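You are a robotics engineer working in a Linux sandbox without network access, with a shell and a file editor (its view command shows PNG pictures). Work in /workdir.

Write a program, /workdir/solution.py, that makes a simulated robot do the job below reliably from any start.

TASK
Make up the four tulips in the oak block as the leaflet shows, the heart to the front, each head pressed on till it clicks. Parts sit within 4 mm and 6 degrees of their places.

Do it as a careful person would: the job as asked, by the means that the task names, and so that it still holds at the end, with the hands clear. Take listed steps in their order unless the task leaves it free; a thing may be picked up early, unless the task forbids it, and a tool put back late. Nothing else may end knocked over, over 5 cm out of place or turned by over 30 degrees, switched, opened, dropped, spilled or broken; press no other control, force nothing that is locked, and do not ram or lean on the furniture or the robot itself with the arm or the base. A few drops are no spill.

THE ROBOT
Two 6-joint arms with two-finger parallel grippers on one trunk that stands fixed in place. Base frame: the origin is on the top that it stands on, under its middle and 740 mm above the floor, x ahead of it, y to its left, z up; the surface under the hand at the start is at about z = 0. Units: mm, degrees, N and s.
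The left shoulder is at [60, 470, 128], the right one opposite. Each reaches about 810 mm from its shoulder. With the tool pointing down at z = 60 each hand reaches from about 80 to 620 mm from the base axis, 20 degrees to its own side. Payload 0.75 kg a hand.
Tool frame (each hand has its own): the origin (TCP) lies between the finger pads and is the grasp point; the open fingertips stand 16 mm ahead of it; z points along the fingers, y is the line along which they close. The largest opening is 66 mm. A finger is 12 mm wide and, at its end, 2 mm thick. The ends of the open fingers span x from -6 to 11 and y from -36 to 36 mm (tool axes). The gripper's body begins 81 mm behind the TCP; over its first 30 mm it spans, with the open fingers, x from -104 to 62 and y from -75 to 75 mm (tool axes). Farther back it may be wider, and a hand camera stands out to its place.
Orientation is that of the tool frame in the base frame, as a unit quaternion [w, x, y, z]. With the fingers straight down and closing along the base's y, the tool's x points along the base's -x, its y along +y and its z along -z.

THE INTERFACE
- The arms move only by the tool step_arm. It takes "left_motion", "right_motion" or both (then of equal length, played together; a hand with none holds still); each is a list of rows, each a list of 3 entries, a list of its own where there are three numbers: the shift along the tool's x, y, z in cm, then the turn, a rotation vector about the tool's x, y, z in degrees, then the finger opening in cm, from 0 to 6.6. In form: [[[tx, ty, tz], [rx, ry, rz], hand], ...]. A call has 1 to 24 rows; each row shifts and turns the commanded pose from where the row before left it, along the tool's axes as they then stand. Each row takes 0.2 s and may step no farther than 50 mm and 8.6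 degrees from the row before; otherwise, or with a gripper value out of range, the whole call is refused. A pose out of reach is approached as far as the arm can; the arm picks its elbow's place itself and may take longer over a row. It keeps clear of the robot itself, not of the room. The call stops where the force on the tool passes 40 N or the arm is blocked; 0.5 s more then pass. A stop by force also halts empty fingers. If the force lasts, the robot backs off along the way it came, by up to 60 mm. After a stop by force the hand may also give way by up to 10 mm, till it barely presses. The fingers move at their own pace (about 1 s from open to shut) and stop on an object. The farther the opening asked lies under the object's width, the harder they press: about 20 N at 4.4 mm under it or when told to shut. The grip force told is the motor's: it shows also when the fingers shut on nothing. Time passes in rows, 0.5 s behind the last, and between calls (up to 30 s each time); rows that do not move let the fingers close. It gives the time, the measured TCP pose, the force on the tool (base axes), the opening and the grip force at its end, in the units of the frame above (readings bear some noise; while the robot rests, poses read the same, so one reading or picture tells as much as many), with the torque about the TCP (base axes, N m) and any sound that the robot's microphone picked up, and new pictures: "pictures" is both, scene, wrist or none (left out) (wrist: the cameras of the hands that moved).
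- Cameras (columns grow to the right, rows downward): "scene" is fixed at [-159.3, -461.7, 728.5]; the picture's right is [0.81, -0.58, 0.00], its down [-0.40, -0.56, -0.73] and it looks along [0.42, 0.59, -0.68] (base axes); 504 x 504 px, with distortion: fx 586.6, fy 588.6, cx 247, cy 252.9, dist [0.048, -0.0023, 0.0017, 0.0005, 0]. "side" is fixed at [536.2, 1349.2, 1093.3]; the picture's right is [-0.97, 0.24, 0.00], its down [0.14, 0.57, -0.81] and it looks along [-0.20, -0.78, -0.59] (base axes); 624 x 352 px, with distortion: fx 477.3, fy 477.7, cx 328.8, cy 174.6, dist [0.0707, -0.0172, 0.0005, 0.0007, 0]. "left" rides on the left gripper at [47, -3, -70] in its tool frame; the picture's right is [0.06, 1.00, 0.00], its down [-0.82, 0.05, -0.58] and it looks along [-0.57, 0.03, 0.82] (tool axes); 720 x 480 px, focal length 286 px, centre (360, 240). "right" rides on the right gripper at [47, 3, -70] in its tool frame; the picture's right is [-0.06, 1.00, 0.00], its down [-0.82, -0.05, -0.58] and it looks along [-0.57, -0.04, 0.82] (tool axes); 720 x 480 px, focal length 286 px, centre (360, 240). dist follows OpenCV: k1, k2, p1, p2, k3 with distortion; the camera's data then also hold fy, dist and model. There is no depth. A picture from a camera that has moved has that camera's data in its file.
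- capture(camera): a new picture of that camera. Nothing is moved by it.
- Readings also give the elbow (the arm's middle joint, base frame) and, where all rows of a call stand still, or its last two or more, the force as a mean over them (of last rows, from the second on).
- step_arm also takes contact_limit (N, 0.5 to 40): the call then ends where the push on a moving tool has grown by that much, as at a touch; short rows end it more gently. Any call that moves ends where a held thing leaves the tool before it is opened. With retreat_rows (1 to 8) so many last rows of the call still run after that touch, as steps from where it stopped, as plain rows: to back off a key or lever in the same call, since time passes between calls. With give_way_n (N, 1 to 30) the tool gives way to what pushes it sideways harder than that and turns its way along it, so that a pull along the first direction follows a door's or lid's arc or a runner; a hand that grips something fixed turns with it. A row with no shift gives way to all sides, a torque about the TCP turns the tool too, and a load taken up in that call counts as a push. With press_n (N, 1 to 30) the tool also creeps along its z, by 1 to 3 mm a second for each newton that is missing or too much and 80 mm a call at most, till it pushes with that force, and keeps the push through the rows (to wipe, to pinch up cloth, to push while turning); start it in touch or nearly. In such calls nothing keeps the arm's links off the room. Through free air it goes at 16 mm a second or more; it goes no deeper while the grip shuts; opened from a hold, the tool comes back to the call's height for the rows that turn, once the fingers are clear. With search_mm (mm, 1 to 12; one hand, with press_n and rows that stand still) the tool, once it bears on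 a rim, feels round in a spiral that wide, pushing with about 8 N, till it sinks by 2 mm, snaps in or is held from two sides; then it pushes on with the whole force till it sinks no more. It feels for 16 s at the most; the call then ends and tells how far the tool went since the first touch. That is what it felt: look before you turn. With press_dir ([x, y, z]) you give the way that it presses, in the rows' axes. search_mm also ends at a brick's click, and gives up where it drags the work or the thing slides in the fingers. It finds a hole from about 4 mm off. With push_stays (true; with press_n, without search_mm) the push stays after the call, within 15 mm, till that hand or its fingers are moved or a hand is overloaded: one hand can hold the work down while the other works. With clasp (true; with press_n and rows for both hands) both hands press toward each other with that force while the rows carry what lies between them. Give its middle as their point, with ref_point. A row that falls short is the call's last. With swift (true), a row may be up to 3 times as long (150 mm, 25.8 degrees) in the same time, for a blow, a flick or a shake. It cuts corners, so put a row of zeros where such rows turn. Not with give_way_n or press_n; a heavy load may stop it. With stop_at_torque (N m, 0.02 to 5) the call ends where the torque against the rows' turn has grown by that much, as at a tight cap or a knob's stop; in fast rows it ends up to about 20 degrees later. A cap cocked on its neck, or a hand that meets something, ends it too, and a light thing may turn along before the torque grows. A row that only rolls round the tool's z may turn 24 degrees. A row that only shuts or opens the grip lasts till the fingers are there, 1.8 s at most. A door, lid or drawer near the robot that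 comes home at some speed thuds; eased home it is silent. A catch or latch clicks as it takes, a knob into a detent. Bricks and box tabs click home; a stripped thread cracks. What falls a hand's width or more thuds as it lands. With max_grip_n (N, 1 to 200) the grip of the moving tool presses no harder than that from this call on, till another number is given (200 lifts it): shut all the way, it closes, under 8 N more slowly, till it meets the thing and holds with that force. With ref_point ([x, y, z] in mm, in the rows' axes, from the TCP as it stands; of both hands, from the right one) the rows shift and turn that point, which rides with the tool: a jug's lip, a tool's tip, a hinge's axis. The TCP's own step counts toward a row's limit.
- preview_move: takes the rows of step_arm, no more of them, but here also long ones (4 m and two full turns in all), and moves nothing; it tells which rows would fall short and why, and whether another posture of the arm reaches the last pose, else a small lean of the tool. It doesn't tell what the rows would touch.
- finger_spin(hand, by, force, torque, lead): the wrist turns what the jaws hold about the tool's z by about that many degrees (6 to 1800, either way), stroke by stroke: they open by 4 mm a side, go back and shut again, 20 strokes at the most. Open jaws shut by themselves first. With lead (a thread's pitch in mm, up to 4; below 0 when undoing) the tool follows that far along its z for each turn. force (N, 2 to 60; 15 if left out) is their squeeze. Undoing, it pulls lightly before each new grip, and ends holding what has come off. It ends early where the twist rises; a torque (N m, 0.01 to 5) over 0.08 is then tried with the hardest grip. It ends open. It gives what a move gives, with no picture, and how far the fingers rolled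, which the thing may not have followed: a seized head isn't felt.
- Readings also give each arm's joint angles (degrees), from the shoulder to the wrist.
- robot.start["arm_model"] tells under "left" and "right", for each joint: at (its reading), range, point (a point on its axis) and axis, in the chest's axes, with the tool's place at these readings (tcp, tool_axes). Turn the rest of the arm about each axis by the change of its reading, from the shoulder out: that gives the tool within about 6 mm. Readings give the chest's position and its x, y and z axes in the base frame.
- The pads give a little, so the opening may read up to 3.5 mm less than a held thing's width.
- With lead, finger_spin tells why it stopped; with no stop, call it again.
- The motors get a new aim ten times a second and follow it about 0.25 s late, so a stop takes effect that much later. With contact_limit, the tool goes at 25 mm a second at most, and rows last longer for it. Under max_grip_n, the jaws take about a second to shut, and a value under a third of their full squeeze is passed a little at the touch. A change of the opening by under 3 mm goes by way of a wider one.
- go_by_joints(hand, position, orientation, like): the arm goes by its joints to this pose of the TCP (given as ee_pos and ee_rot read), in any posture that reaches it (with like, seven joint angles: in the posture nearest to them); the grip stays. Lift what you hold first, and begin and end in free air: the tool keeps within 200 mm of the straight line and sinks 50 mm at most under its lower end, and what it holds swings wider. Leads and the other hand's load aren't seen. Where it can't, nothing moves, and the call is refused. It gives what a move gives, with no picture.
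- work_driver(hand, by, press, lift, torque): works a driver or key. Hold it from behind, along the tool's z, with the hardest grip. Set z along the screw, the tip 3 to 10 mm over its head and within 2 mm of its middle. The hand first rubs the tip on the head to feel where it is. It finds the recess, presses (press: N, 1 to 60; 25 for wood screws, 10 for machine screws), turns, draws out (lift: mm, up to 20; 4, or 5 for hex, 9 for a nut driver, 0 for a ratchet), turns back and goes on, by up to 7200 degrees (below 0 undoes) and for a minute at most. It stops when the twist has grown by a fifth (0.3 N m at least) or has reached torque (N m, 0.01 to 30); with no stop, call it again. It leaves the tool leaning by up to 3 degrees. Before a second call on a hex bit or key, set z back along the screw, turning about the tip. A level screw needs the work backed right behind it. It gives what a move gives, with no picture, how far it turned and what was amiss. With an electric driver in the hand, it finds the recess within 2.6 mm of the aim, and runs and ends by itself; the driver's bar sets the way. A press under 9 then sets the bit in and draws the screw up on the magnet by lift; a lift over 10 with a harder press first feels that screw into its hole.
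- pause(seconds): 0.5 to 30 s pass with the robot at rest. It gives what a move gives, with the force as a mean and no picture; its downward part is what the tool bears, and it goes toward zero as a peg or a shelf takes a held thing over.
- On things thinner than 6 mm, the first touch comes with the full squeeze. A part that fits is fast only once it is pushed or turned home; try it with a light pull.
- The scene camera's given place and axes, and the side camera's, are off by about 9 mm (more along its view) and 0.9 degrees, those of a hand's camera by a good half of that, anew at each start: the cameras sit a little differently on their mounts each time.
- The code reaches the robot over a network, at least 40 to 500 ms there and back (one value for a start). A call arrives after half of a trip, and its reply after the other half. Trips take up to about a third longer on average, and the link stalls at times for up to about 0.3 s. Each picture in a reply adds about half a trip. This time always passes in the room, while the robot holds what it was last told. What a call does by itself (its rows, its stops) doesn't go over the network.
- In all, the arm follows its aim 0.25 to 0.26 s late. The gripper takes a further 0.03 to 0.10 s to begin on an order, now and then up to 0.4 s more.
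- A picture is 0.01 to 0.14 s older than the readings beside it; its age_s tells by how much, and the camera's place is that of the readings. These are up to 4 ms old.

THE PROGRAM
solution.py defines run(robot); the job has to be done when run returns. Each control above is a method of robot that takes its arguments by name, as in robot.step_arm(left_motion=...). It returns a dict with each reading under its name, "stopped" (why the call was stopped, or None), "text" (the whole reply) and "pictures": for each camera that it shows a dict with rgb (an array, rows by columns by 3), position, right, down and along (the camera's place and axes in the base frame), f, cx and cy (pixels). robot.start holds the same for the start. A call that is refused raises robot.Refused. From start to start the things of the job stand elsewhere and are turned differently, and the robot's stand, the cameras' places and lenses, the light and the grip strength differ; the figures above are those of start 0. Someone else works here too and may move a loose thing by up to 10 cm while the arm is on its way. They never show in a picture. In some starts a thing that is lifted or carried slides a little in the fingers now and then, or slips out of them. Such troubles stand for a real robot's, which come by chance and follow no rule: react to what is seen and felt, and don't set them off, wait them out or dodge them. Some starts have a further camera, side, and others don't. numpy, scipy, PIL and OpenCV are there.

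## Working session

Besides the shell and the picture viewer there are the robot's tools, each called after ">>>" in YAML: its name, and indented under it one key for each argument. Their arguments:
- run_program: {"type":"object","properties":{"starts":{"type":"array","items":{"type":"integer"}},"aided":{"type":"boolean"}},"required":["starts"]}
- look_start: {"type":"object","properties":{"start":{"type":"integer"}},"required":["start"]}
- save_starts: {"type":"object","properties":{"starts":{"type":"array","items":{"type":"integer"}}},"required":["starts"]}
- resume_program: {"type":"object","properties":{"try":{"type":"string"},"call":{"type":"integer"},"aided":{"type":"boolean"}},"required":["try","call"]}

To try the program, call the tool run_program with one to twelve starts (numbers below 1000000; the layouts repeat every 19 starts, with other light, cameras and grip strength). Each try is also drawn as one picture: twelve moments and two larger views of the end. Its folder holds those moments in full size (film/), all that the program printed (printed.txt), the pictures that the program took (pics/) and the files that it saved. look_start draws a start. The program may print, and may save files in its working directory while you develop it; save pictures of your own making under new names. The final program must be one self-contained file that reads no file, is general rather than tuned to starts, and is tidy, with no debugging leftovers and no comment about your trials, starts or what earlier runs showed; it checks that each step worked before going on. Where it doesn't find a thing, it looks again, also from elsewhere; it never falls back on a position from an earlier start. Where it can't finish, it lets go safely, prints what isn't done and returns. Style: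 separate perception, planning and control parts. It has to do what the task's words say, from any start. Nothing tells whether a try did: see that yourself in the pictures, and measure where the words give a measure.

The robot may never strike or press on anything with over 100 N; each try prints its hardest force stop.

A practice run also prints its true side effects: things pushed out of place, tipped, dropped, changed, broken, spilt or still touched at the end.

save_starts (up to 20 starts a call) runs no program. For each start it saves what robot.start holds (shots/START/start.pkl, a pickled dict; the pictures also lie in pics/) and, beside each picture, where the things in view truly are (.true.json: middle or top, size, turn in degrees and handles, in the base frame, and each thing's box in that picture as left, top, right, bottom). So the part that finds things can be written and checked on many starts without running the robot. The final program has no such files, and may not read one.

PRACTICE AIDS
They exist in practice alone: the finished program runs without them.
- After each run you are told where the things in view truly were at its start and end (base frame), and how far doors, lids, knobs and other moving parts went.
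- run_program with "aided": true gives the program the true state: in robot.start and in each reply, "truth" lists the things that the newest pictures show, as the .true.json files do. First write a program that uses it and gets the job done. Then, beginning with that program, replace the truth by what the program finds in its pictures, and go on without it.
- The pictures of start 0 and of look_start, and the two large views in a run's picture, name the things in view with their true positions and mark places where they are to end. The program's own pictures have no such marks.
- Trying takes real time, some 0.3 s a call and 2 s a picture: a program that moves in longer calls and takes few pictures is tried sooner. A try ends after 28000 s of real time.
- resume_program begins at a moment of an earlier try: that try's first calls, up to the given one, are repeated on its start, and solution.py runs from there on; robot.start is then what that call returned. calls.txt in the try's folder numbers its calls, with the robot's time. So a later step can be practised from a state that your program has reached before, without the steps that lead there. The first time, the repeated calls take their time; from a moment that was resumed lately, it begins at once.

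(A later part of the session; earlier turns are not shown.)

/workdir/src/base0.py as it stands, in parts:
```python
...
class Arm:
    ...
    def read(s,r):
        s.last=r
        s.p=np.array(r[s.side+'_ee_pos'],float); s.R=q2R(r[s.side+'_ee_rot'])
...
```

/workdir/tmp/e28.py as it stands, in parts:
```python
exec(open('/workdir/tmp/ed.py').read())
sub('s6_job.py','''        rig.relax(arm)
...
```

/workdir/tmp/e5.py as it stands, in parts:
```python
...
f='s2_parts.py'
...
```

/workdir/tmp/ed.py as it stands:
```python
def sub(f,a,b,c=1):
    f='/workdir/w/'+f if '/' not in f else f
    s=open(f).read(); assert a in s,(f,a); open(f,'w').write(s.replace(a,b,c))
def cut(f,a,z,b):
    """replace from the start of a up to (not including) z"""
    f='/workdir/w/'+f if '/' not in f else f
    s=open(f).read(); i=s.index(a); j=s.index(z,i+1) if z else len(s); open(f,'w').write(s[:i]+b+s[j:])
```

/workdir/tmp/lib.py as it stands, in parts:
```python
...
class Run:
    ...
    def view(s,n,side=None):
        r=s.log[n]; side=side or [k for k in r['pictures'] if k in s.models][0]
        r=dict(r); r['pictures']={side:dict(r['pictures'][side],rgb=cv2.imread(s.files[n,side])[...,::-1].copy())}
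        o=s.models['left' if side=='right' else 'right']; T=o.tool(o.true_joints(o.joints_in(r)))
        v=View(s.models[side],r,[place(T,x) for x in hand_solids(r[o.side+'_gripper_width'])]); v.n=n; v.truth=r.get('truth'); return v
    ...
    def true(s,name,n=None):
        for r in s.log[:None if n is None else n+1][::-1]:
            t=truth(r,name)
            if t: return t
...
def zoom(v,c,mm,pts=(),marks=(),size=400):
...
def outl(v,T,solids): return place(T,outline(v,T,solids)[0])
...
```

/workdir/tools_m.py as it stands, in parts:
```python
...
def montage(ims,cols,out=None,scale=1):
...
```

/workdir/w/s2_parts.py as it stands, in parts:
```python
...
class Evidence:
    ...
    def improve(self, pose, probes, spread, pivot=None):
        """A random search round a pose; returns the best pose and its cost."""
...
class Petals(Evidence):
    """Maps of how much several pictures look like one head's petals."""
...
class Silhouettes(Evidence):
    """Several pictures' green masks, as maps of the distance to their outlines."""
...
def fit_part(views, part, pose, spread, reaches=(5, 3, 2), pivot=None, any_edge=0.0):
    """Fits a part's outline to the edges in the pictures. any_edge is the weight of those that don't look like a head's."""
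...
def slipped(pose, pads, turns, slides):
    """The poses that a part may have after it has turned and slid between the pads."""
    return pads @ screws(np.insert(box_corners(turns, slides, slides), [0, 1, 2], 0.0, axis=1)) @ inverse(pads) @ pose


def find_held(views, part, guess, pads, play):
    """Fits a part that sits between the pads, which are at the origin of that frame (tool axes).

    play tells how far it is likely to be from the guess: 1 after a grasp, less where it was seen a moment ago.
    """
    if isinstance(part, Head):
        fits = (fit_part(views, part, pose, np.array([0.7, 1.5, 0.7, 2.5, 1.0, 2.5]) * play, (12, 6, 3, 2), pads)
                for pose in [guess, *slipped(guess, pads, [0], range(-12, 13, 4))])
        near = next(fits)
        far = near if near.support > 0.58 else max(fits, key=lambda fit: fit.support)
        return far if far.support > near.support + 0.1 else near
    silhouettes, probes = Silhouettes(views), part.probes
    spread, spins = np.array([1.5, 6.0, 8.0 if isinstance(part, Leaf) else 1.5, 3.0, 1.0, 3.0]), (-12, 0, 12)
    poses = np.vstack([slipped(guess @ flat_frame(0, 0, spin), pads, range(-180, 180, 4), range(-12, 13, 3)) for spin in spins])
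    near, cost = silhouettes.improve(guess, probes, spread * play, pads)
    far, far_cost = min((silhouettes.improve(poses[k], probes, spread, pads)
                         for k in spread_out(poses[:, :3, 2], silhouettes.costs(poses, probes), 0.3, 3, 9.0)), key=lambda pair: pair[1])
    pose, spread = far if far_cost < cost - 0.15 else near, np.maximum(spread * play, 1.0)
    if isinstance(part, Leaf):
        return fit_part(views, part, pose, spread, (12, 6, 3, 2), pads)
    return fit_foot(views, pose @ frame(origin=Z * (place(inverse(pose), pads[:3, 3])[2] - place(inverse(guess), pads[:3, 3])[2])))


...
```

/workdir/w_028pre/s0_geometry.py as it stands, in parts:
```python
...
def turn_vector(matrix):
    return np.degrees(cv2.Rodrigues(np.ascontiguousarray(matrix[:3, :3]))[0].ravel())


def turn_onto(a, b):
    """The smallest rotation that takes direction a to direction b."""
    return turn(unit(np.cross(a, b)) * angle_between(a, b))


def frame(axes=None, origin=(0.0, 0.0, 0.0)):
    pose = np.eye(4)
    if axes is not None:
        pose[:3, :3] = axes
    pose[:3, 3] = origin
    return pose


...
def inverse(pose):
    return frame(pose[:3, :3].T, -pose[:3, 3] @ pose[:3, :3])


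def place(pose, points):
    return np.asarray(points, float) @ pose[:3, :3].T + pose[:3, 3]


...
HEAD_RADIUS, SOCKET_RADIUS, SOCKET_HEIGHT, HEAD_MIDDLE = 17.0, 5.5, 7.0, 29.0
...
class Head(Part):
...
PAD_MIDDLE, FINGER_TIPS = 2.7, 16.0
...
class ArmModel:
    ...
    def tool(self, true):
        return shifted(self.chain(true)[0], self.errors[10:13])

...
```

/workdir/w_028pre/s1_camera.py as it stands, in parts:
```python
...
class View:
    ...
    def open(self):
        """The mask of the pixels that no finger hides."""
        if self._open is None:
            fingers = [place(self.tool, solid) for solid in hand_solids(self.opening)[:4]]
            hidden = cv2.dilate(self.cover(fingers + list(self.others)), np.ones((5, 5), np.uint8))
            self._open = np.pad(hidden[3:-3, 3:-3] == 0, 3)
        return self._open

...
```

View /workdir/tmp/m70.png

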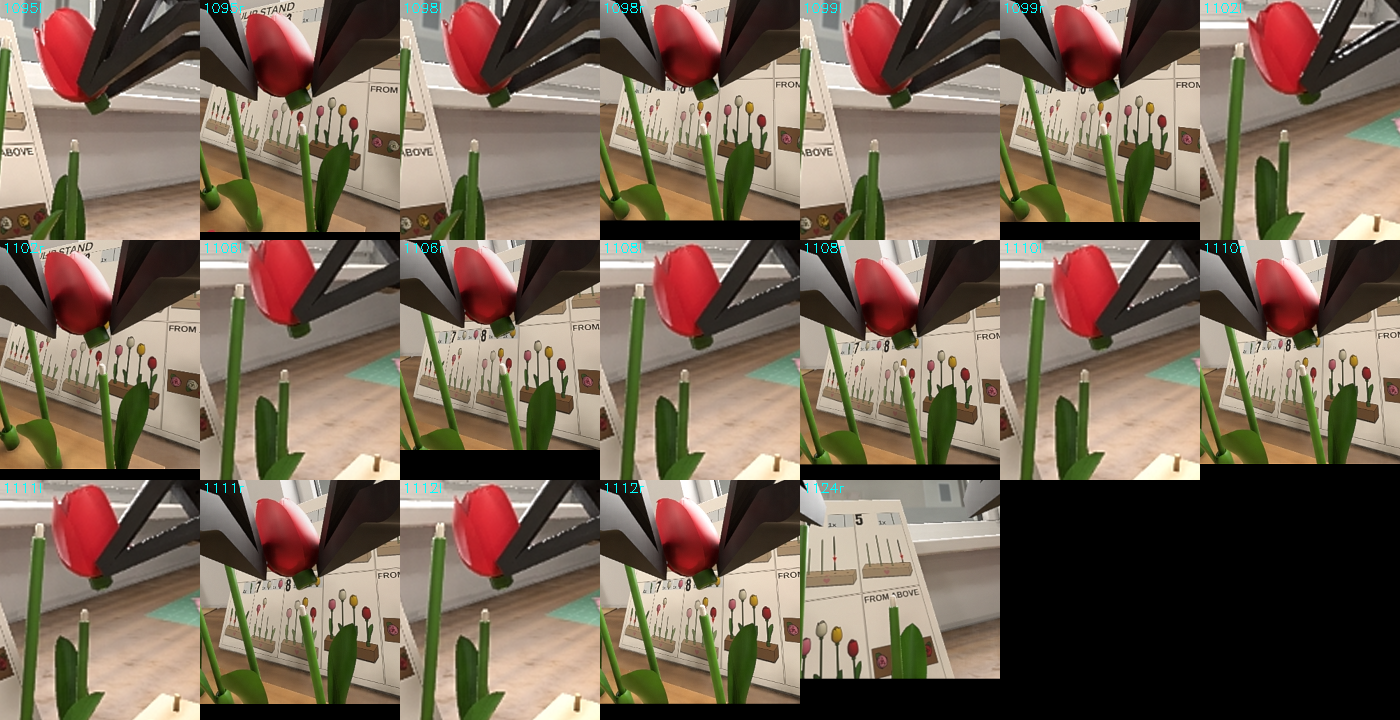

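```bash
cd /workdir; sed -n 62,79p w/s2_parts.py; sed -n 95,215p w/s2_parts.py; sed -n 10,62p w/s1_camera.py; grep -n "^class Head" -A32 w/s0_geometry.py; sed -n 20,103p w/s6_job.py
```

```text
    kin = 0.0 if name == "yellow" else 0.4 * (tints["red"] + tints["pink"])
    return np.maximum(np.maximum(tints[name], kin), 0.5 * paleness(colour) * (colour[..., 0] > 225))


def green_mask(view):
    """The pixels of green parts, with their glints and bores, and with the sides that warm light turns olive."""
    red, green, blue = np.moveaxis(view.colour, -1, 0)
    mask, olive = is_green(view.colour).astype(np.uint8), (blue < 0.44 * green) & (green > 0.8 * red) & (red < 150)
    for _ in range(3):
        mask |= cv2.dilate(mask, np.ones((3, 3), np.uint8)) & olive
    mask = cv2.morphologyEx(mask, cv2.MORPH_CLOSE, np.ones((2, 2), np.uint8))
    _, labels, stats, _ = cv2.connectedComponentsWithStats(1 - mask, connectivity=4)
    return (mask > 0) | (stats[:, cv2.CC_STAT_AREA] < 150)[labels]


class Evidence:
    """Maps, made from several pictures, by which costs(poses, probes) judges many poses of a part at once."""


class Petals(Evidence):
    """Maps of how much several pictures look like one head's petals."""

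    AROUND = np.array([heading(angle)[:2] for angle in range(0, 360, 20)])

    def __init__(self, views, colour):
        self.views = views
        self.maps = [np.where(view.open, petal_likeness(colour, view.colour), np.nan) for view in views]
        self.greens = [np.where(view.open, is_green(view.colour), 0.5) for view in views]
        self.tints = []
        for view in views:
            tints = petal_tints(view.colour)
            foreign = sum(tint for name, tint in tints.items() if name not in (colour, "white")) * (view.colour[..., 0] > 135)
            self.tints.append(np.where(view.open, np.minimum(2.0 * tints[colour], 1.0) - foreign, 0.4))

    def costs(self, poses, _probes=None):
        """From 0 where petals fill a head's outline and end at it, to 3 where nothing is to be seen of it."""
        axes, feet, scores = poses[:, None, :3, 2], poses[:, None, :3, 3], []
        for view, image, green, tint in zip(self.views, self.maps, self.greens, self.tints):
            sight = unit(feet + HEAD_MIDDLE * axes - view.eye)
            right = unit(np.cross(view.camera[:3, 1], sight))
            outward = self.AROUND[:, :1] * right + self.AROUND[:, 1:] * np.cross(sight, right)
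            lengthwise = (outward * axes).sum(-1, keepdims=True)
            radial = outward - lengthwise * axes
            section = BULB[(lengthwise * BULB[:, 0] + length(radial)[..., None] * BULB[:, 1]).argmax(-1)]
            rim = feet + section[..., :1] * axes + section[..., 1:] * unit(radial)
            inner, near_in, near_out, outer = (view.pick(image, view.project(rim + outward * band)) for band in (-4.5, -1.5, 1.5, 4.5))
            steps = np.clip(np.stack([inner - outer, near_in - near_out]) / 0.2, -1, 1)
            # The socket shows unless the petals are turned toward the camera.
            bare = np.clip(((sight * axes).sum(-1)[:, 0] + 0.6) / 0.3, 0, 1)
            socket = view.pick(green, view.project(feet + 2.5 * axes + 3.0 * outward[:, ::3])).mean(1)
            stain = np.clip(0.5 - view.pick(tint, view.project(rim - 8.0 * outward)).mean(1), 0, 1)
            scores.append(0.8 * np.nan_to_num(steps, nan=0.35).mean((0, 2)) + 0.2 * (bare * socket + (1 - bare) * 0.6) - stain)
        return 3.0 * (1.0 - np.mean(scores, 0))

    def seeds(self, region, count):
        """The places in a region that look most like the middle of a head."""
        grid = box_corners(np.arange(0.0, 700.0, 5.0), np.arange(-600.0, 600.0, 5.0), [0.0])
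        grid = np.vstack([grid[region(grid)] + Z * height for height in (16.0, 27.0, 39.0, 60.0)])
        scores = np.zeros(len(grid))
        for view, image, tint in zip(self.views, self.maps, self.tints):
            pixels, scales = view.project(grid)[:, None], view.focal / length(grid - view.eye)[:, None, None]
            inner, outer = (view.pick(image, pixels + scales * self.AROUND[::2] * radius) for radius in (11.0, 31.0))
            stain = np.clip(0.5 - view.pick(tint, pixels + scales * self.AROUND[::2] * 9.0).mean(1), 0, 1)
            scores += (np.nan_to_num(np.clip((inner - outer) / 0.3, -1, 1), nan=0.2).mean(1) - stain) / len(self.views)
        return grid[spread_out(grid, -scores, 20.0, count, -0.2)]


class Silhouettes(Evidence):
    """Several pictures' green masks, as maps of the distance to their outlines."""

    def __init__(self, views):
        self.views, self.maps = views, []
        for view in views:
            mask = green_mask(view)
            outside, inside = (cv2.distanceTransform(some.astype(np.uint8), cv2.DIST_L2, 5)
                               for some in (~mask, mask | ~view.open))
            self.maps.append(np.where(view.open, np.where(mask, 0.5 - inside, outside - 0.5), np.nan))

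    def excess(self, centres, radii):
        """For each picture, how far balls stand out of the mask; nan where they are hidden."""
        for view, distances in zip(self.views, self.maps):
            depths = (centres - view.eye) @ view.camera[:3, 2]
            yield view.pick(distances, view.project(centres)) * np.where(depths > 20, depths, np.nan) / view.focal + radii

    def costs(self, poses, probes):
        """How badly a part at each of these poses would fill the masks; about 0.4 if it is there."""
        centres = np.einsum("nij,kj->nki", poses[:, :3, :3], probes[:, :3]) + poses[:, None, :3, 3]
        costs = [np.where(np.isnan(excess), 1.3, np.clip(excess, 0, 4) + 0.4 * np.clip(-excess, 0, 5))
                 for excess in self.excess(centres, probes[:, 3])]
        return np.mean(costs, (0, 2))

    def seeds(self, radius, heights, region, count):
        """Places in a region where a ball of this radius fits into the masks."""
        points = []
        for view, distances in zip(self.views, self.maps):
            inside = np.nan_to_num(-distances).astype(np.float32)
            ridge = (inside >= cv2.dilate(inside, np.ones((5, 5), np.uint8)) - 0.3) & (inside > 0.4 * radius)
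            pixels = np.argwhere(ridge)[:, ::-1]
            pixels = pixels[region(view.on_level(pixels, 15.0))]
            pixels = pixels[::max(1, len(pixels) // 600)]
            points += [view.on_level(pixels, height) for height in heights]
        points = np.vstack(points)
        poses = np.tile(np.eye(4), (len(points), 1, 1))
        poses[:, :3, 3] = points
        costs = self.costs(poses, balls((0, 0, 0), radius))
        return points[spread_out(points, costs, 0.6 * radius, count, 2.5)]


def screws(sixes):
    poses = np.tile(np.eye(4), (len(sixes), 1, 1))
    poses[:, :3, :3] = Rotation.from_rotvec(sixes[:, :3], degrees=True).as_matrix()
    poses[:, :3, 3] = sixes[:, 3:]
    return poses


def spread_out(points, costs, spacing, count, limit):
    """The numbers of the cheapest points that lie apart from each other."""
    order, chosen = np.argsort(costs), []
    order = order[costs[order] < limit]
    while len(order) and len(chosen) < count:
        chosen.append(order[0])
        order = order[length(points[order] - points[order[0]]) > spacing]
    return np.array(chosen, int)


def attitudes(tilts, spacing, spins):
    """Axes that lean by each of these tilts to all sides, with each of these spins."""
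    return np.array([turn(np.cross(Z, heading(side)) * tilt) @ turn(Z * spin) for tilt in tilts for spin in spins
                     for side in np.linspace(0, 360, int(360 * math.sin(math.radians(tilt)) / spacing) + 2)[1:]])


def fit_part(views, part, pose, spread, reaches=(5, 3, 2), pivot=None, any_edge=0.0):
    """Fits a part's outline to the edges in the pictures. any_edge is the weight of those that don't look like a head's."""

    def petal_edge(inside, outside):
        step = petal_likeness(part.colour, inside) - petal_likeness(part.colour, outside)
        return np.maximum(green_edge(inside, outside), np.clip(4 * step, any_edge, 1))

    def observe(pose, reach):


class View:
    """One picture of a hand's camera, with the joint angles that it was taken at."""

    def __init__(self, model, reply, others=()):
        picture = reply["pictures"][model.side]
        self.model = model
        self.joints = model.joints_in(reply)
        self.opening = reply[model.side + "_gripper_width"]
        self.focal = picture["f"]
        self.centre = np.array([picture["cx"], picture["cy"]]) - 0.5
        self.rgb = np.asarray(picture["rgb"])
        self.others = others
        self.update()

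    def update(self):
        """Takes the camera's pose from the arm's present calibration."""
        self.tool = self.model.tool(self.model.true_joints(self.joints))
        self.camera = self.tool @ self.model.mount
        self._open = None

    def align(self, point, pixel):
        """Turns the camera's pose so that the point shows at this pixel."""
        self.camera = frame(turn_onto(self.rays(pixel), point - self.eye) @ self.camera[:3, :3], self.eye)

    @property
    def eye(self):
        return self.camera[:3, 3]

    @property
    @functools.lru_cache(8)
    def colour(self):
        return cv2.GaussianBlur(self.rgb.astype(np.float32), (0, 0), 0.7)

    def project(self, points):
        local = (np.asarray(points, float) - self.eye) @ self.camera[:3, :3]
        return local[..., :2] / np.maximum(local[..., 2:], 1.0) * self.focal + self.centre

    def rays(self, pixels):
        flat = (np.asarray(pixels, float) - self.centre) / self.focal
        return unit(np.concatenate([flat, np.ones_like(flat[..., :1])], -1)) @ self.camera[:3, :3].T

    def on_level(self, pixels, height):
        rays = self.rays(pixels)
        return self.eye + rays * (height - self.eye[2]) / np.minimum(rays[..., 2:], -1e-3)

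    def scale(self, point):
        """Pixels to the millimetre at a point."""
        return self.focal / max((point - self.eye) @ self.camera[:3, 2], 1.0)

    def sample(self, image, pixels):
        """The image's values at the pixels, interpolated."""
245:class Head(Part):
246-    def __init__(self, colour):
247-        socket = lathe((0, SOCKET_RADIUS), (SOCKET_HEIGHT, SOCKET_RADIUS))
248-        probes = np.array([(0, 0, HEAD_MIDDLE, HEAD_RADIUS), (0, 0, 4, 4), (0, 0, 22, 16), (0, 0, 43, 13.5)], float)
249-        super().__init__(f"{colour} head", colour, 2 * HEAD_RADIUS, [socket, lathe(*BULB)], probes, probes + (0, 0, 0, 1.5))
250-
251-
252-# The hand as convex solids in the tool frame. A finger is given for the +y side, shut.
253-FINGER_SOLIDS = (
254-    np.vstack([box_corners((-2.5, 8), (0, 2), [16]), box_corners((-19, 20), (3, 21), [-36])]),
255-    np.vstack([box_corners((-19, 24), (3, 42), [-36]), box_corners((-30, 30), (6, 42), [-81])]),
256-)
257-BODY_SOLIDS = (
258-    box_corners((-35, 35), (-75, 75), (-81, -111)),
259-    np.vstack([box_corners([-104], (-24, 24), (-92, -112)), box_corners([-62], (-24, 24), [-81]),
260-               box_corners([-35], (-24, 24), (-81, -140)), box_corners([-85], (-24, 24), [-135])]),
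261-    box_corners((35, 63), (-18, 18), (-62, -111)),
262-    box_corners((-36, 36), (-42, 42), (-111, -205)),
263-)
264-FINGER_EDGES = np.array([[[8.3, 1.6, 15.8], [14.0, 14.3, -12.7]],
265-                         [[4.7, 0.0, 15.9], [-0.9, -0.1, 15.8]],
266-                         [[-1.6, -0.1, 15.7], [-16.6, 4.1, -25.2]]])
267-WIDE_OPEN = 66.0
268-PAD_MIDDLE, FINGER_TIPS = 2.7, 16.0
269-
270-
271-def hand_solids(opening):
272-    fingers = [(solid + Y * opening / 2) * (1, side, 1) for side in (1, -1) for solid in FINGER_SOLIDS]
273-    return fingers + list(BODY_SOLIDS)
274-
275-
276-class ArmModel:
277-    """One arm's kinematics, with what calibration has learnt about its joints and its camera.
        return Planner(self.rig.models, self.rig.scene, self.table.block, lambda: self.random.uniform(0.0, 1.5 * self.setbacks))

    def see_again(self, arm, part, grasp):
        """Corrects a part's pose from just before it. One that others hide, or that a search has found there anew, may go unseen."""
        view, spot = self.rig.look(arm), place(part.pose, Z * grasp.height)
        fit = find_again(view, part)
        moved, hidden = length(place(fit.pose, Z * grasp.height) - spot), self.planner.hidden_share(part, view.eye)
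        note("again", fit.support, moved, fit.pose, hidden)
        if fit.support > 0.4 and moved < (6.0 if hidden < 0.4 else 3.0):
            self.table.put(part, fit.pose)
        elif not part.fitted and hidden < 0.4 and all(length(part.last_seen - other) > 4.0 for other in self.doubted):
            self.doubted.append(part.last_seen)
            self.table.put(part, None)
            raise Trouble(f"the {part.name} is no longer where it was")

    def grasp(self, arm, part, grasp):
        rig = self.rig
        rig.prepare(arm, part.width + 14.0)
        rig.travel(arm, backed(part.pose @ hand_on(grasp), APPROACH))
        self.see_again(arm, part, grasp)
        tool = part.pose @ hand_on(grasp)
        rig.slide(arm, backed(tool, 30), backed(tool, 8))
        rig.settle(arm, tool, 1.0, weights=(1.0, 1.0, 1.0))
        if grasp.depth == FINGER_TIPS:
            # The fingers go on until their tips touch what the part lies on.
            rig.slide(arm, backed(tool, -4.0), pace=2.0, learn=0.0)
        arm.part, arm.held, arm.source = part, inverse(hand_on(grasp._replace(aside=0.0))), None
        width = rig.grip(arm, 0.0, 20.0)
        note("gripped", width, arm.tool[:3, 3] - tool[:3, 3])
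        if not 0.6 * part.width < width < part.width + 4:
            self.let_go(arm)
            self.table.put(part, part.pose if part.fitted else None)
            raise Trouble(f"the fingers missed the {part.name}")
        self.table.put(part, None)

    def lift(self, model, part, grasp):
        arm = self.rig.arm_of(model)
        self.grasp(arm, part, grasp)
        start, axis = arm.tool, (arm.tool @ arm.held)[:3, 2]
        self.rig.slide(arm, shifted(start, 22 * (axis if axis[2] > 0.9 else Z)), pace=4.0, learn=0.3)
        self.rig.slide(arm, shifted(arm.tool, Z * 23))
        return arm, start

    def take(self, parts, seat):
        """Sees to it that a hand holds one of these parts; returns that arm."""
        for arm in self.rig.arms:
            if arm.part in parts:
                return arm
        for part in parts:
            if part.pose is None:
                self.table.search(part)
        name, parts = parts[0].name, [part for part in parts if part.pose is not None]
        if not parts:
            raise Trouble(f"the {name} is not to be found")
        try:
            plan = self.planner.pick(parts, seat)
        except NoRoom:
            self.shift_one(parts)
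            raise
        arm, start = self.lift(*plan)
        arm.source = start if isinstance(arm.part, Stem) else None
        return arm

    def shift_one(self, parts):
        """Moves one of these parts to a clear place; if none can be grasped at all, they are to be looked at anew."""
        try:
            plan = self.planner.pick(parts, grasps=loose_grasps_for(parts[0]))
        except NoRoom:
            for part in parts:
                self.table.put(part, None)
            raise
        self.put_down(self.lift(*plan)[0])

    def let_go(self, arm, pose=None):
        """Opens the fingers and draws the hand back; the part is then at this pose, or where the hand had it."""
        part, pose = arm.part, arm.tool @ arm.held if pose is None else pose
        self.rig.grip(arm, part.width + 10.0)
        arm.part = None
        self.table.put(part, pose)
        self.rig.draw_back(arm, part)

    def put_down(self, arm):
        """Returns the held part to its source, or lays it on the table if it has none."""
        part = arm.part
```

```bash
cd /workdir; for r in 027_start48 027_start52 027_start41 027_start54 026_start17 026_start18 025_start11; do echo == $r; awk '/CHECKPOINT leaf 3/{f=1} /CHECKPOINT the yellow/{f=0} f' runs/$r/notes.txt | grep -a -E " held |CHECKPOINT|SETBACK|unseen" | awk '{ if ($3=="held") printf "%s ", $4; else if ($3=="unseen") printf "u "; else printf "\n[%s %s %s %s] ", $1,$3,$4,$5}'; echo; done
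```

```text
== 027_start48

[771 CHECKPOINT leaf 3] 0.72 0.72 0.71 
[835 SETBACK press_head [0]] u u u u u 0.74 u 
[877 SETBACK press_head [0]] u 0.72 0.69 0.70 
[909 CHECKPOINT the pink] 0.51 0.49 u u u u 0.64 u 0.53 u u 
[960 SETBACK press_head [1]] 0.54 0.57 0.47 0.52 
[993 CHECKPOINT the white] 0.74 0.76 0.75 0.73 
[1046 CHECKPOINT the red] 0.73 0.74 0.75 
== 027_start52

[622 CHECKPOINT leaf 3] 0.79 0.77 0.78 
[662 CHECKPOINT the pink] 0.67 0.61 0.58 0.61 0.63 0.65 0.59 
[726 CHECKPOINT the white] 0.83 0.82 0.81 
[769 CHECKPOINT the red] 0.72 u u 0.66 0.70 0.62 
== 027_start41

[922 CHECKPOINT leaf 3] 0.68 0.63 u 0.64 u 0.72 0.70 0.70 0.73 0.70 0.73 
[983 CHECKPOINT the pink] 0.69 0.68 0.65 0.51 
[1034 CHECKPOINT the white] 0.71 0.74 0.76 
[1074 CHECKPOINT the red] 0.81 0.71 0.79 
== 027_start54

[634 CHECKPOINT leaf 3] 0.83 0.71 0.83 
[670 CHECKPOINT the pink] 0.73 0.75 0.83 
[710 CHECKPOINT the white] 0.79 0.79 0.76 
[749 CHECKPOINT the red] 0.86 0.86 0.82 0.80 
== 026_start17

[677 CHECKPOINT leaf 3] u u u u u u 
[706 SETBACK press_head [0]] 0.58 0.59 
[731 CHECKPOINT the pink] 0.51 0.57 0.53 
[775 CHECKPOINT the white] u u 0.67 0.62 0.56 0.49 0.54 u 0.59 u 0.56 0.55 0.46 0.51 0.69 0.69 0.74 0.75 
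[867 CHECKPOINT the red] 0.77 0.80 0.78 u 0.80 0.79 
== 026_start18

[1240 CHECKPOINT leaf 3] 0.63 0.58 0.61 0.58 
[1283 CHECKPOINT the pink] 0.67 0.61 0.57 0.67 0.69 0.68 0.53 0.69 0.71 0.68 
[1365 CHECKPOINT the white] 0.81 0.83 0.83 0.82 0.45 u u 0.54 0.37 u u u 0.49 0.35 0.36 0.41 0.38 0.37 0.33 u 0.37 u 
[1469 SETBACK press_head [3]] u u 0.36 u u 0.44 u u 
[1492 SETBACK press_head [3]] u u u u u u 
[1511 SETBACK press_head [3]] 0.68 0.65 0.64 
[1574 CHECKPOINT the red] u 0.87 0.81 0.79 0.82 0.86 0.69 
== 025_start11
```

```bash
cd /workdir; cat > tmp/e29.py <<'EOF'
exec(open('/workdir/tmp/ed.py').read())
cut('s2_parts.py','''    if isinstance(part, Head):
        fits = (fit_part(views, part, pose, np.array([0.7, 1.5''','''    silhouettes, probes = Silhouettes(views), part.probes
    spread, spins''','''    if isinstance(part, Head):
        return find_held_head(views, part, guess, pads, play)
''')
sub('s2_parts.py','''def find_held(views''','''def find_held_head(views, head, guess, pads, play):
    """A round head may slide and tilt to any side between the pads; where the guess fits ill, it is sought anew."""
    spread = np.array([0.7, 1.5, 0.7, 2.5, 1.0, 2.5])
    near = fit_part(views, head, guess, spread * play, (12, 6, 3, 2), pads)
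    if near.support > 0.62:
        return near
    petals, middle = Petals(views, head.colour), frame(pads[:3, :3], place(guess, Z * HEAD_MIDDLE))
    fits = [fit_part(views, head, pose, spread * play, (12, 6, 3, 2), pads) for pose in slipped(guess, pads, [0], (-8, 0, 8))]
    for wide in ([10, 12, 10, 5, 2, 5], [18, 25, 18, 9, 3, 9]):
        pose, _ = petals.improve(guess, head.probes, wide, middle)
        pose[:3, :3] = turn_onto(guess[:3, 2], pose[:3, 2]) @ guess[:3, :3]
        fits.append(fit_part(views, head, pose, [3, 3, 0.1, 2, 2, 2], (8, 5, 3, 2), pose @ frame(origin=Z * HEAD_MIDDLE)))
    far = max(fits, key=lambda fit: fit.support)
    return far if far.support > near.support + 0.1 else near


def find_held(views''')
EOF
python3 tmp/e29.py; cat > tmp/h18.py <<'EOF'
exec(open('/workdir/tmp/lib.py').read())
R=Run('026_start18'); head=Head('red')
notes=[n for n in R.notes if 1365<=n[0]<=1511]
print([n[1:] for n in notes if n[1] in('plan','pick','gripped','in touch','lower','press','seated')][:12])
ns=[n for n in range(1365,1512) if len([k for k in R.log[n]['pictures'] if k in R.models])==2]
held=None; ims=[]
for n in ns:
    vs=[R.view(n,'right'),R.view(n,'left')]; tool=vs[0].tool; t=R.true('red tulip head',n)
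    pads=tool@frame(origin=(PAD_MIDDLE,0,7))
    if held is None:
        g=frame(origin=np.array(t['centre'])-Z*HEAD_MIDDLE); g,_=Petals(vs,'red').improve(g,head.probes,[3,3,.1,4,4,4]); f=fit_part(vs,head,g,[3,3,.1,2,2,2],(8,5,3,2)); held=inverse(tool)@f.pose; h0=held
    t0=time.time(); near=fit_part(vs,head,tool@held,[0.7,1.5,0.7,2.5,1,2.5],(12,6,3,2),pads); f=find_held(vs,head,tool@held,pads,1.0)
    ch=inverse(pads)@f.pose@inverse(tool@h0)@pads
    print(n,'near %.2f new %.2f'%(near.support,f.support),turn_vector(ch),place(inverse(tool)@f.pose,Z*HEAD_MIDDLE)-place(h0,Z*HEAD_MIDDLE),'err',place(f.pose,Z*HEAD_MIDDLE)-t['centre'],'%.1fs'%(time.time()-t0))
    if len(ims)<32: ims+=[zoom(v,place(f.pose,Z*20),45,[outl(v,f.pose,head.solids)],size=200) for v in vs]
montage(ims,8,'/workdir/tmp/h18.png')
EOF
timeout 200 python3 tmp/h18.py
```

```text
[('gripped', 32.7, array([-0.09,  0.14,  0.87])), ('lower', 0.0, array([-0.02, -0.71,  0.09]), array([-1.4, -2.2, -2. ])), ('lower', 1.5, array([ 0.23, -0.07, -0.21]), array([-1.7, -3.9, -1.8])), ('lower', 3.0, array([-0.05,  1.16, -0.42]), array([-0.3,  0.1,  0.4])), ('in touch', False), ('press', np.float64(2.5), array([ 0.3 , -0.56, -0.27]), array([3.8, 9.2, 5.7]), 0), ('press', np.float64(5.0), array([-0.1 , -0.8 , -0.56]), array([0.8, 0.6, 4.9]), 0), ('press', np.float64(7.5), array([-0.25, -1.52, -0.85]), array([-0.8, -1.3,  5.2]), 0), ('press', np.float64(10.0), array([-0.39, -1.34, -0.97]), array([ 4.6,  8.1, 13.4]), 0), ('press', np.float64(12.5), array([-0.66, -0.41, -0.91]), array([ 4.2,  9.4, 13.9]), 0), ('press', np.float64(15.0), array([-0.46, -0.87, -1.25]), array([-0.6,  1.8, 11.6]), 0), ('press', np.float64(17.5), array([-0.65, -1.92, -3.03]), array([ 1.5,  5.7, 12.9]), 0)]
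1385 near 0.81 new 0.81 [-0.06  0.46 -0.14] [-0.03 -0.01 -0.04] err [2.36 2.73 0.71] 0.1s
1390 near 0.76 new 0.76 [ 0.49  0.29 -0.55] [-0.08 -0.2   0.63] err [ 2.85  2.58 -0.21] 0.1s
1394 near 0.80 new 0.80 [-0.04  1.04 -0.08] [-0.25 -0.1   0.62] err [ 2.68  2.83 -0.25] 0.1s
1396 near 0.83 new 0.83 [-0.06  0.79 -0.05] [-0.32 -0.04  0.61] err [ 2.78  2.79 -0.27] 0.1s
1400 near 0.79 new 0.79 [-0.1   0.26 -0.1 ] [-0.1  -0.07  0.56] err [2.77 2.48 0.19] 0.1s
1411 near 0.18 new 0.90 [ 10.69 -72.92  -9.3 ] [11.14 -2.44 -6.26] err [ 0.38 -1.15 -0.24] 0.8s
1414 near 0.13 new 0.78 [ 21.47 -62.3  -17.96] [12.2  -1.92 -7.52] err [-1.94 -1.01  0.16] 0.7s
1419 near 0.13 new 0.96 [ 13.28 -72.48 -13.79] [10.75 -2.71 -5.67] err [ 1.22 -1.06 -0.87] 0.7s
1420 near 0.16 new 0.94 [ 13.08 -71.31 -11.46] [10.94 -2.66 -5.42] err [ 1.24 -1.01 -1.18] 0.8s
1424 near 0.20 new 0.94 [ 13.06 -71.47 -13.27] [10.86 -2.69 -4.93] err [ 1.13 -0.57 -1.3 ] 0.8s
1428 near 0.22 new 0.84 [ -7.35 -65.55   6.91] [12.09 -0.28 -4.72] err [-0.38  1.44 -1.93] 0.8s
1433 near 0.23 new 0.69 [ 26.83 -58.38 -23.6 ] [11.38 -1.58 -4.59] err [ 0.46  0.7  -1.85] 0.8s
1434 near 0.26 new 0.83 [ 22.84 -63.85 -24.64] [10.66 -3.07 -3.65] err [ 2.37 -0.12 -1.99] 0.8s
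1435 near 0.23 new 0.89 [  2.82 -77.82  -4.91] [10.8  -1.29 -5.49] err [ 0.27  0.7  -1.  ] 0.8s
1439 near 0.22 new 0.90 [ 15.69 -70.01 -13.91] [11.21 -2.93 -5.49] err [ 1.27 -1.07 -0.83] 0.8s
1442 near 0.25 new 0.95 [ 13.46 -71.58 -12.99] [11.35 -2.87 -5.95] err [ 1.   -1.64 -0.67] 0.8s
1446 near 0.32 new 0.87 [  1.76 -73.12   0.32] [12.47 -0.85 -8.1 ] err [-2.   -1.27 -0.13] 0.7s
1450 near 0.25 new 0.97 [ 13.87 -71.19 -13.41] [11.3  -2.84 -5.73] err [ 0.55 -1.28 -1.14] 0.8s
1455 near 0.20 new 0.93 [ 13.77 -70.05 -16.6 ] [11.4  -2.87 -5.75] err [ 0.46 -0.76 -0.92] 0.8s
1460 near 0.25 new 0.93 [ 10.32 -72.04  -4.93] [11.7  -2.18 -6.27] err [ 0.35 -1.21 -1.16] 0.8s
1465 near 0.19 new 0.91 [ 11.4  -71.11 -12.46] [11.69 -2.27 -5.89] err [ 0.42 -0.98 -0.99] 0.7s
1466 near 0.19 new 0.89 [ 11.54 -73.47  -3.17] [11.59 -2.24 -6.44] err [ 0.17 -1.16 -0.39] 0.8s
1468 near 0.28 new 0.92 [ 13.91 -71.   -13.29] [11.36 -2.88 -5.63] err [ 0.44 -1.47 -1.2 ] 0.8s
1476 near 0.18 new 0.87 [ 19.79 -67.49 -17.62] [11.55 -2.97 -5.5 ] err [ 0.61 -0.92 -1.28] 0.8s
1477 near 0.20 new 0.87 [ 19.38 -67.43 -18.22] [11.55 -2.88 -5.57] err [ 0.37 -0.97 -0.49] 0.8s
1480 near 0.16 new 0.92 [ 15.43 -68.96 -12.66] [11.26 -3.05 -4.71] err [ 2.15 -0.8  -1.22] 0.8s
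1483 near 0.21 new 0.90 [ 16.95 -67.02 -19.99] [11.28 -2.93 -4.6 ] err [ 1.47 -0.87 -0.91] 0.8s
1484 near 0.14 new 0.91 [ 15.17 -69.16 -13.97] [11.27 -2.94 -4.69] err [ 1.5  -0.92 -1.75] 0.8s
1487 near 0.30 new 0.88 [ 20.35 -65.3  -20.78] [11.   -2.84 -3.61] err [ 3.11 -0.79 -2.31] 0.8s
1490 near 0.29 new 0.64 [ -5.98 -58.82   8.61] [13.39 -0.64 -8.58] err [-2.93 -1.22 -0.71] 0.8s
1491 near 0.26 new 0.58 [ -9.12 -49.12  10.75] [ 13.85  -1.16 -12.33] err [-5.42 -3.06  1.67] 0.5s
1499 near 0.19 new 0.86 [-16.54 -72.18  15.94] [10.82  2.23 -5.37] err [-2.42  1.23 -1.27] 0.6s
1500 near 0.19 new 0.88 [-16.03 -72.41  15.05] [10.85  2.1  -5.35] err [-2.16  1.34 -1.05] 0.6s
1504 near 0.27 new 0.80 [ -9.51 -76.85   3.59] [11.12  0.58 -6.67] err [-0.71 -0.23  0.38] 0.6s
1505 near 0.18 new 0.78 [ 14.66 -71.3  -15.86] [12.17 -2.56 -7.41] err [ 1.9  -2.48  0.23] 0.6s
1509 near 0.10 new 0.77 [  3.96 -74.94  -3.82] [13.35 -1.12 -9.73] err [-0.86 -4.28  0.01] 0.6s
1510 near 0.10 new 0.78 [  3.5  -70.53  -3.05] [13.51 -1.08 -9.04] err [-0.63 -3.87  0.25] 0.6s
```

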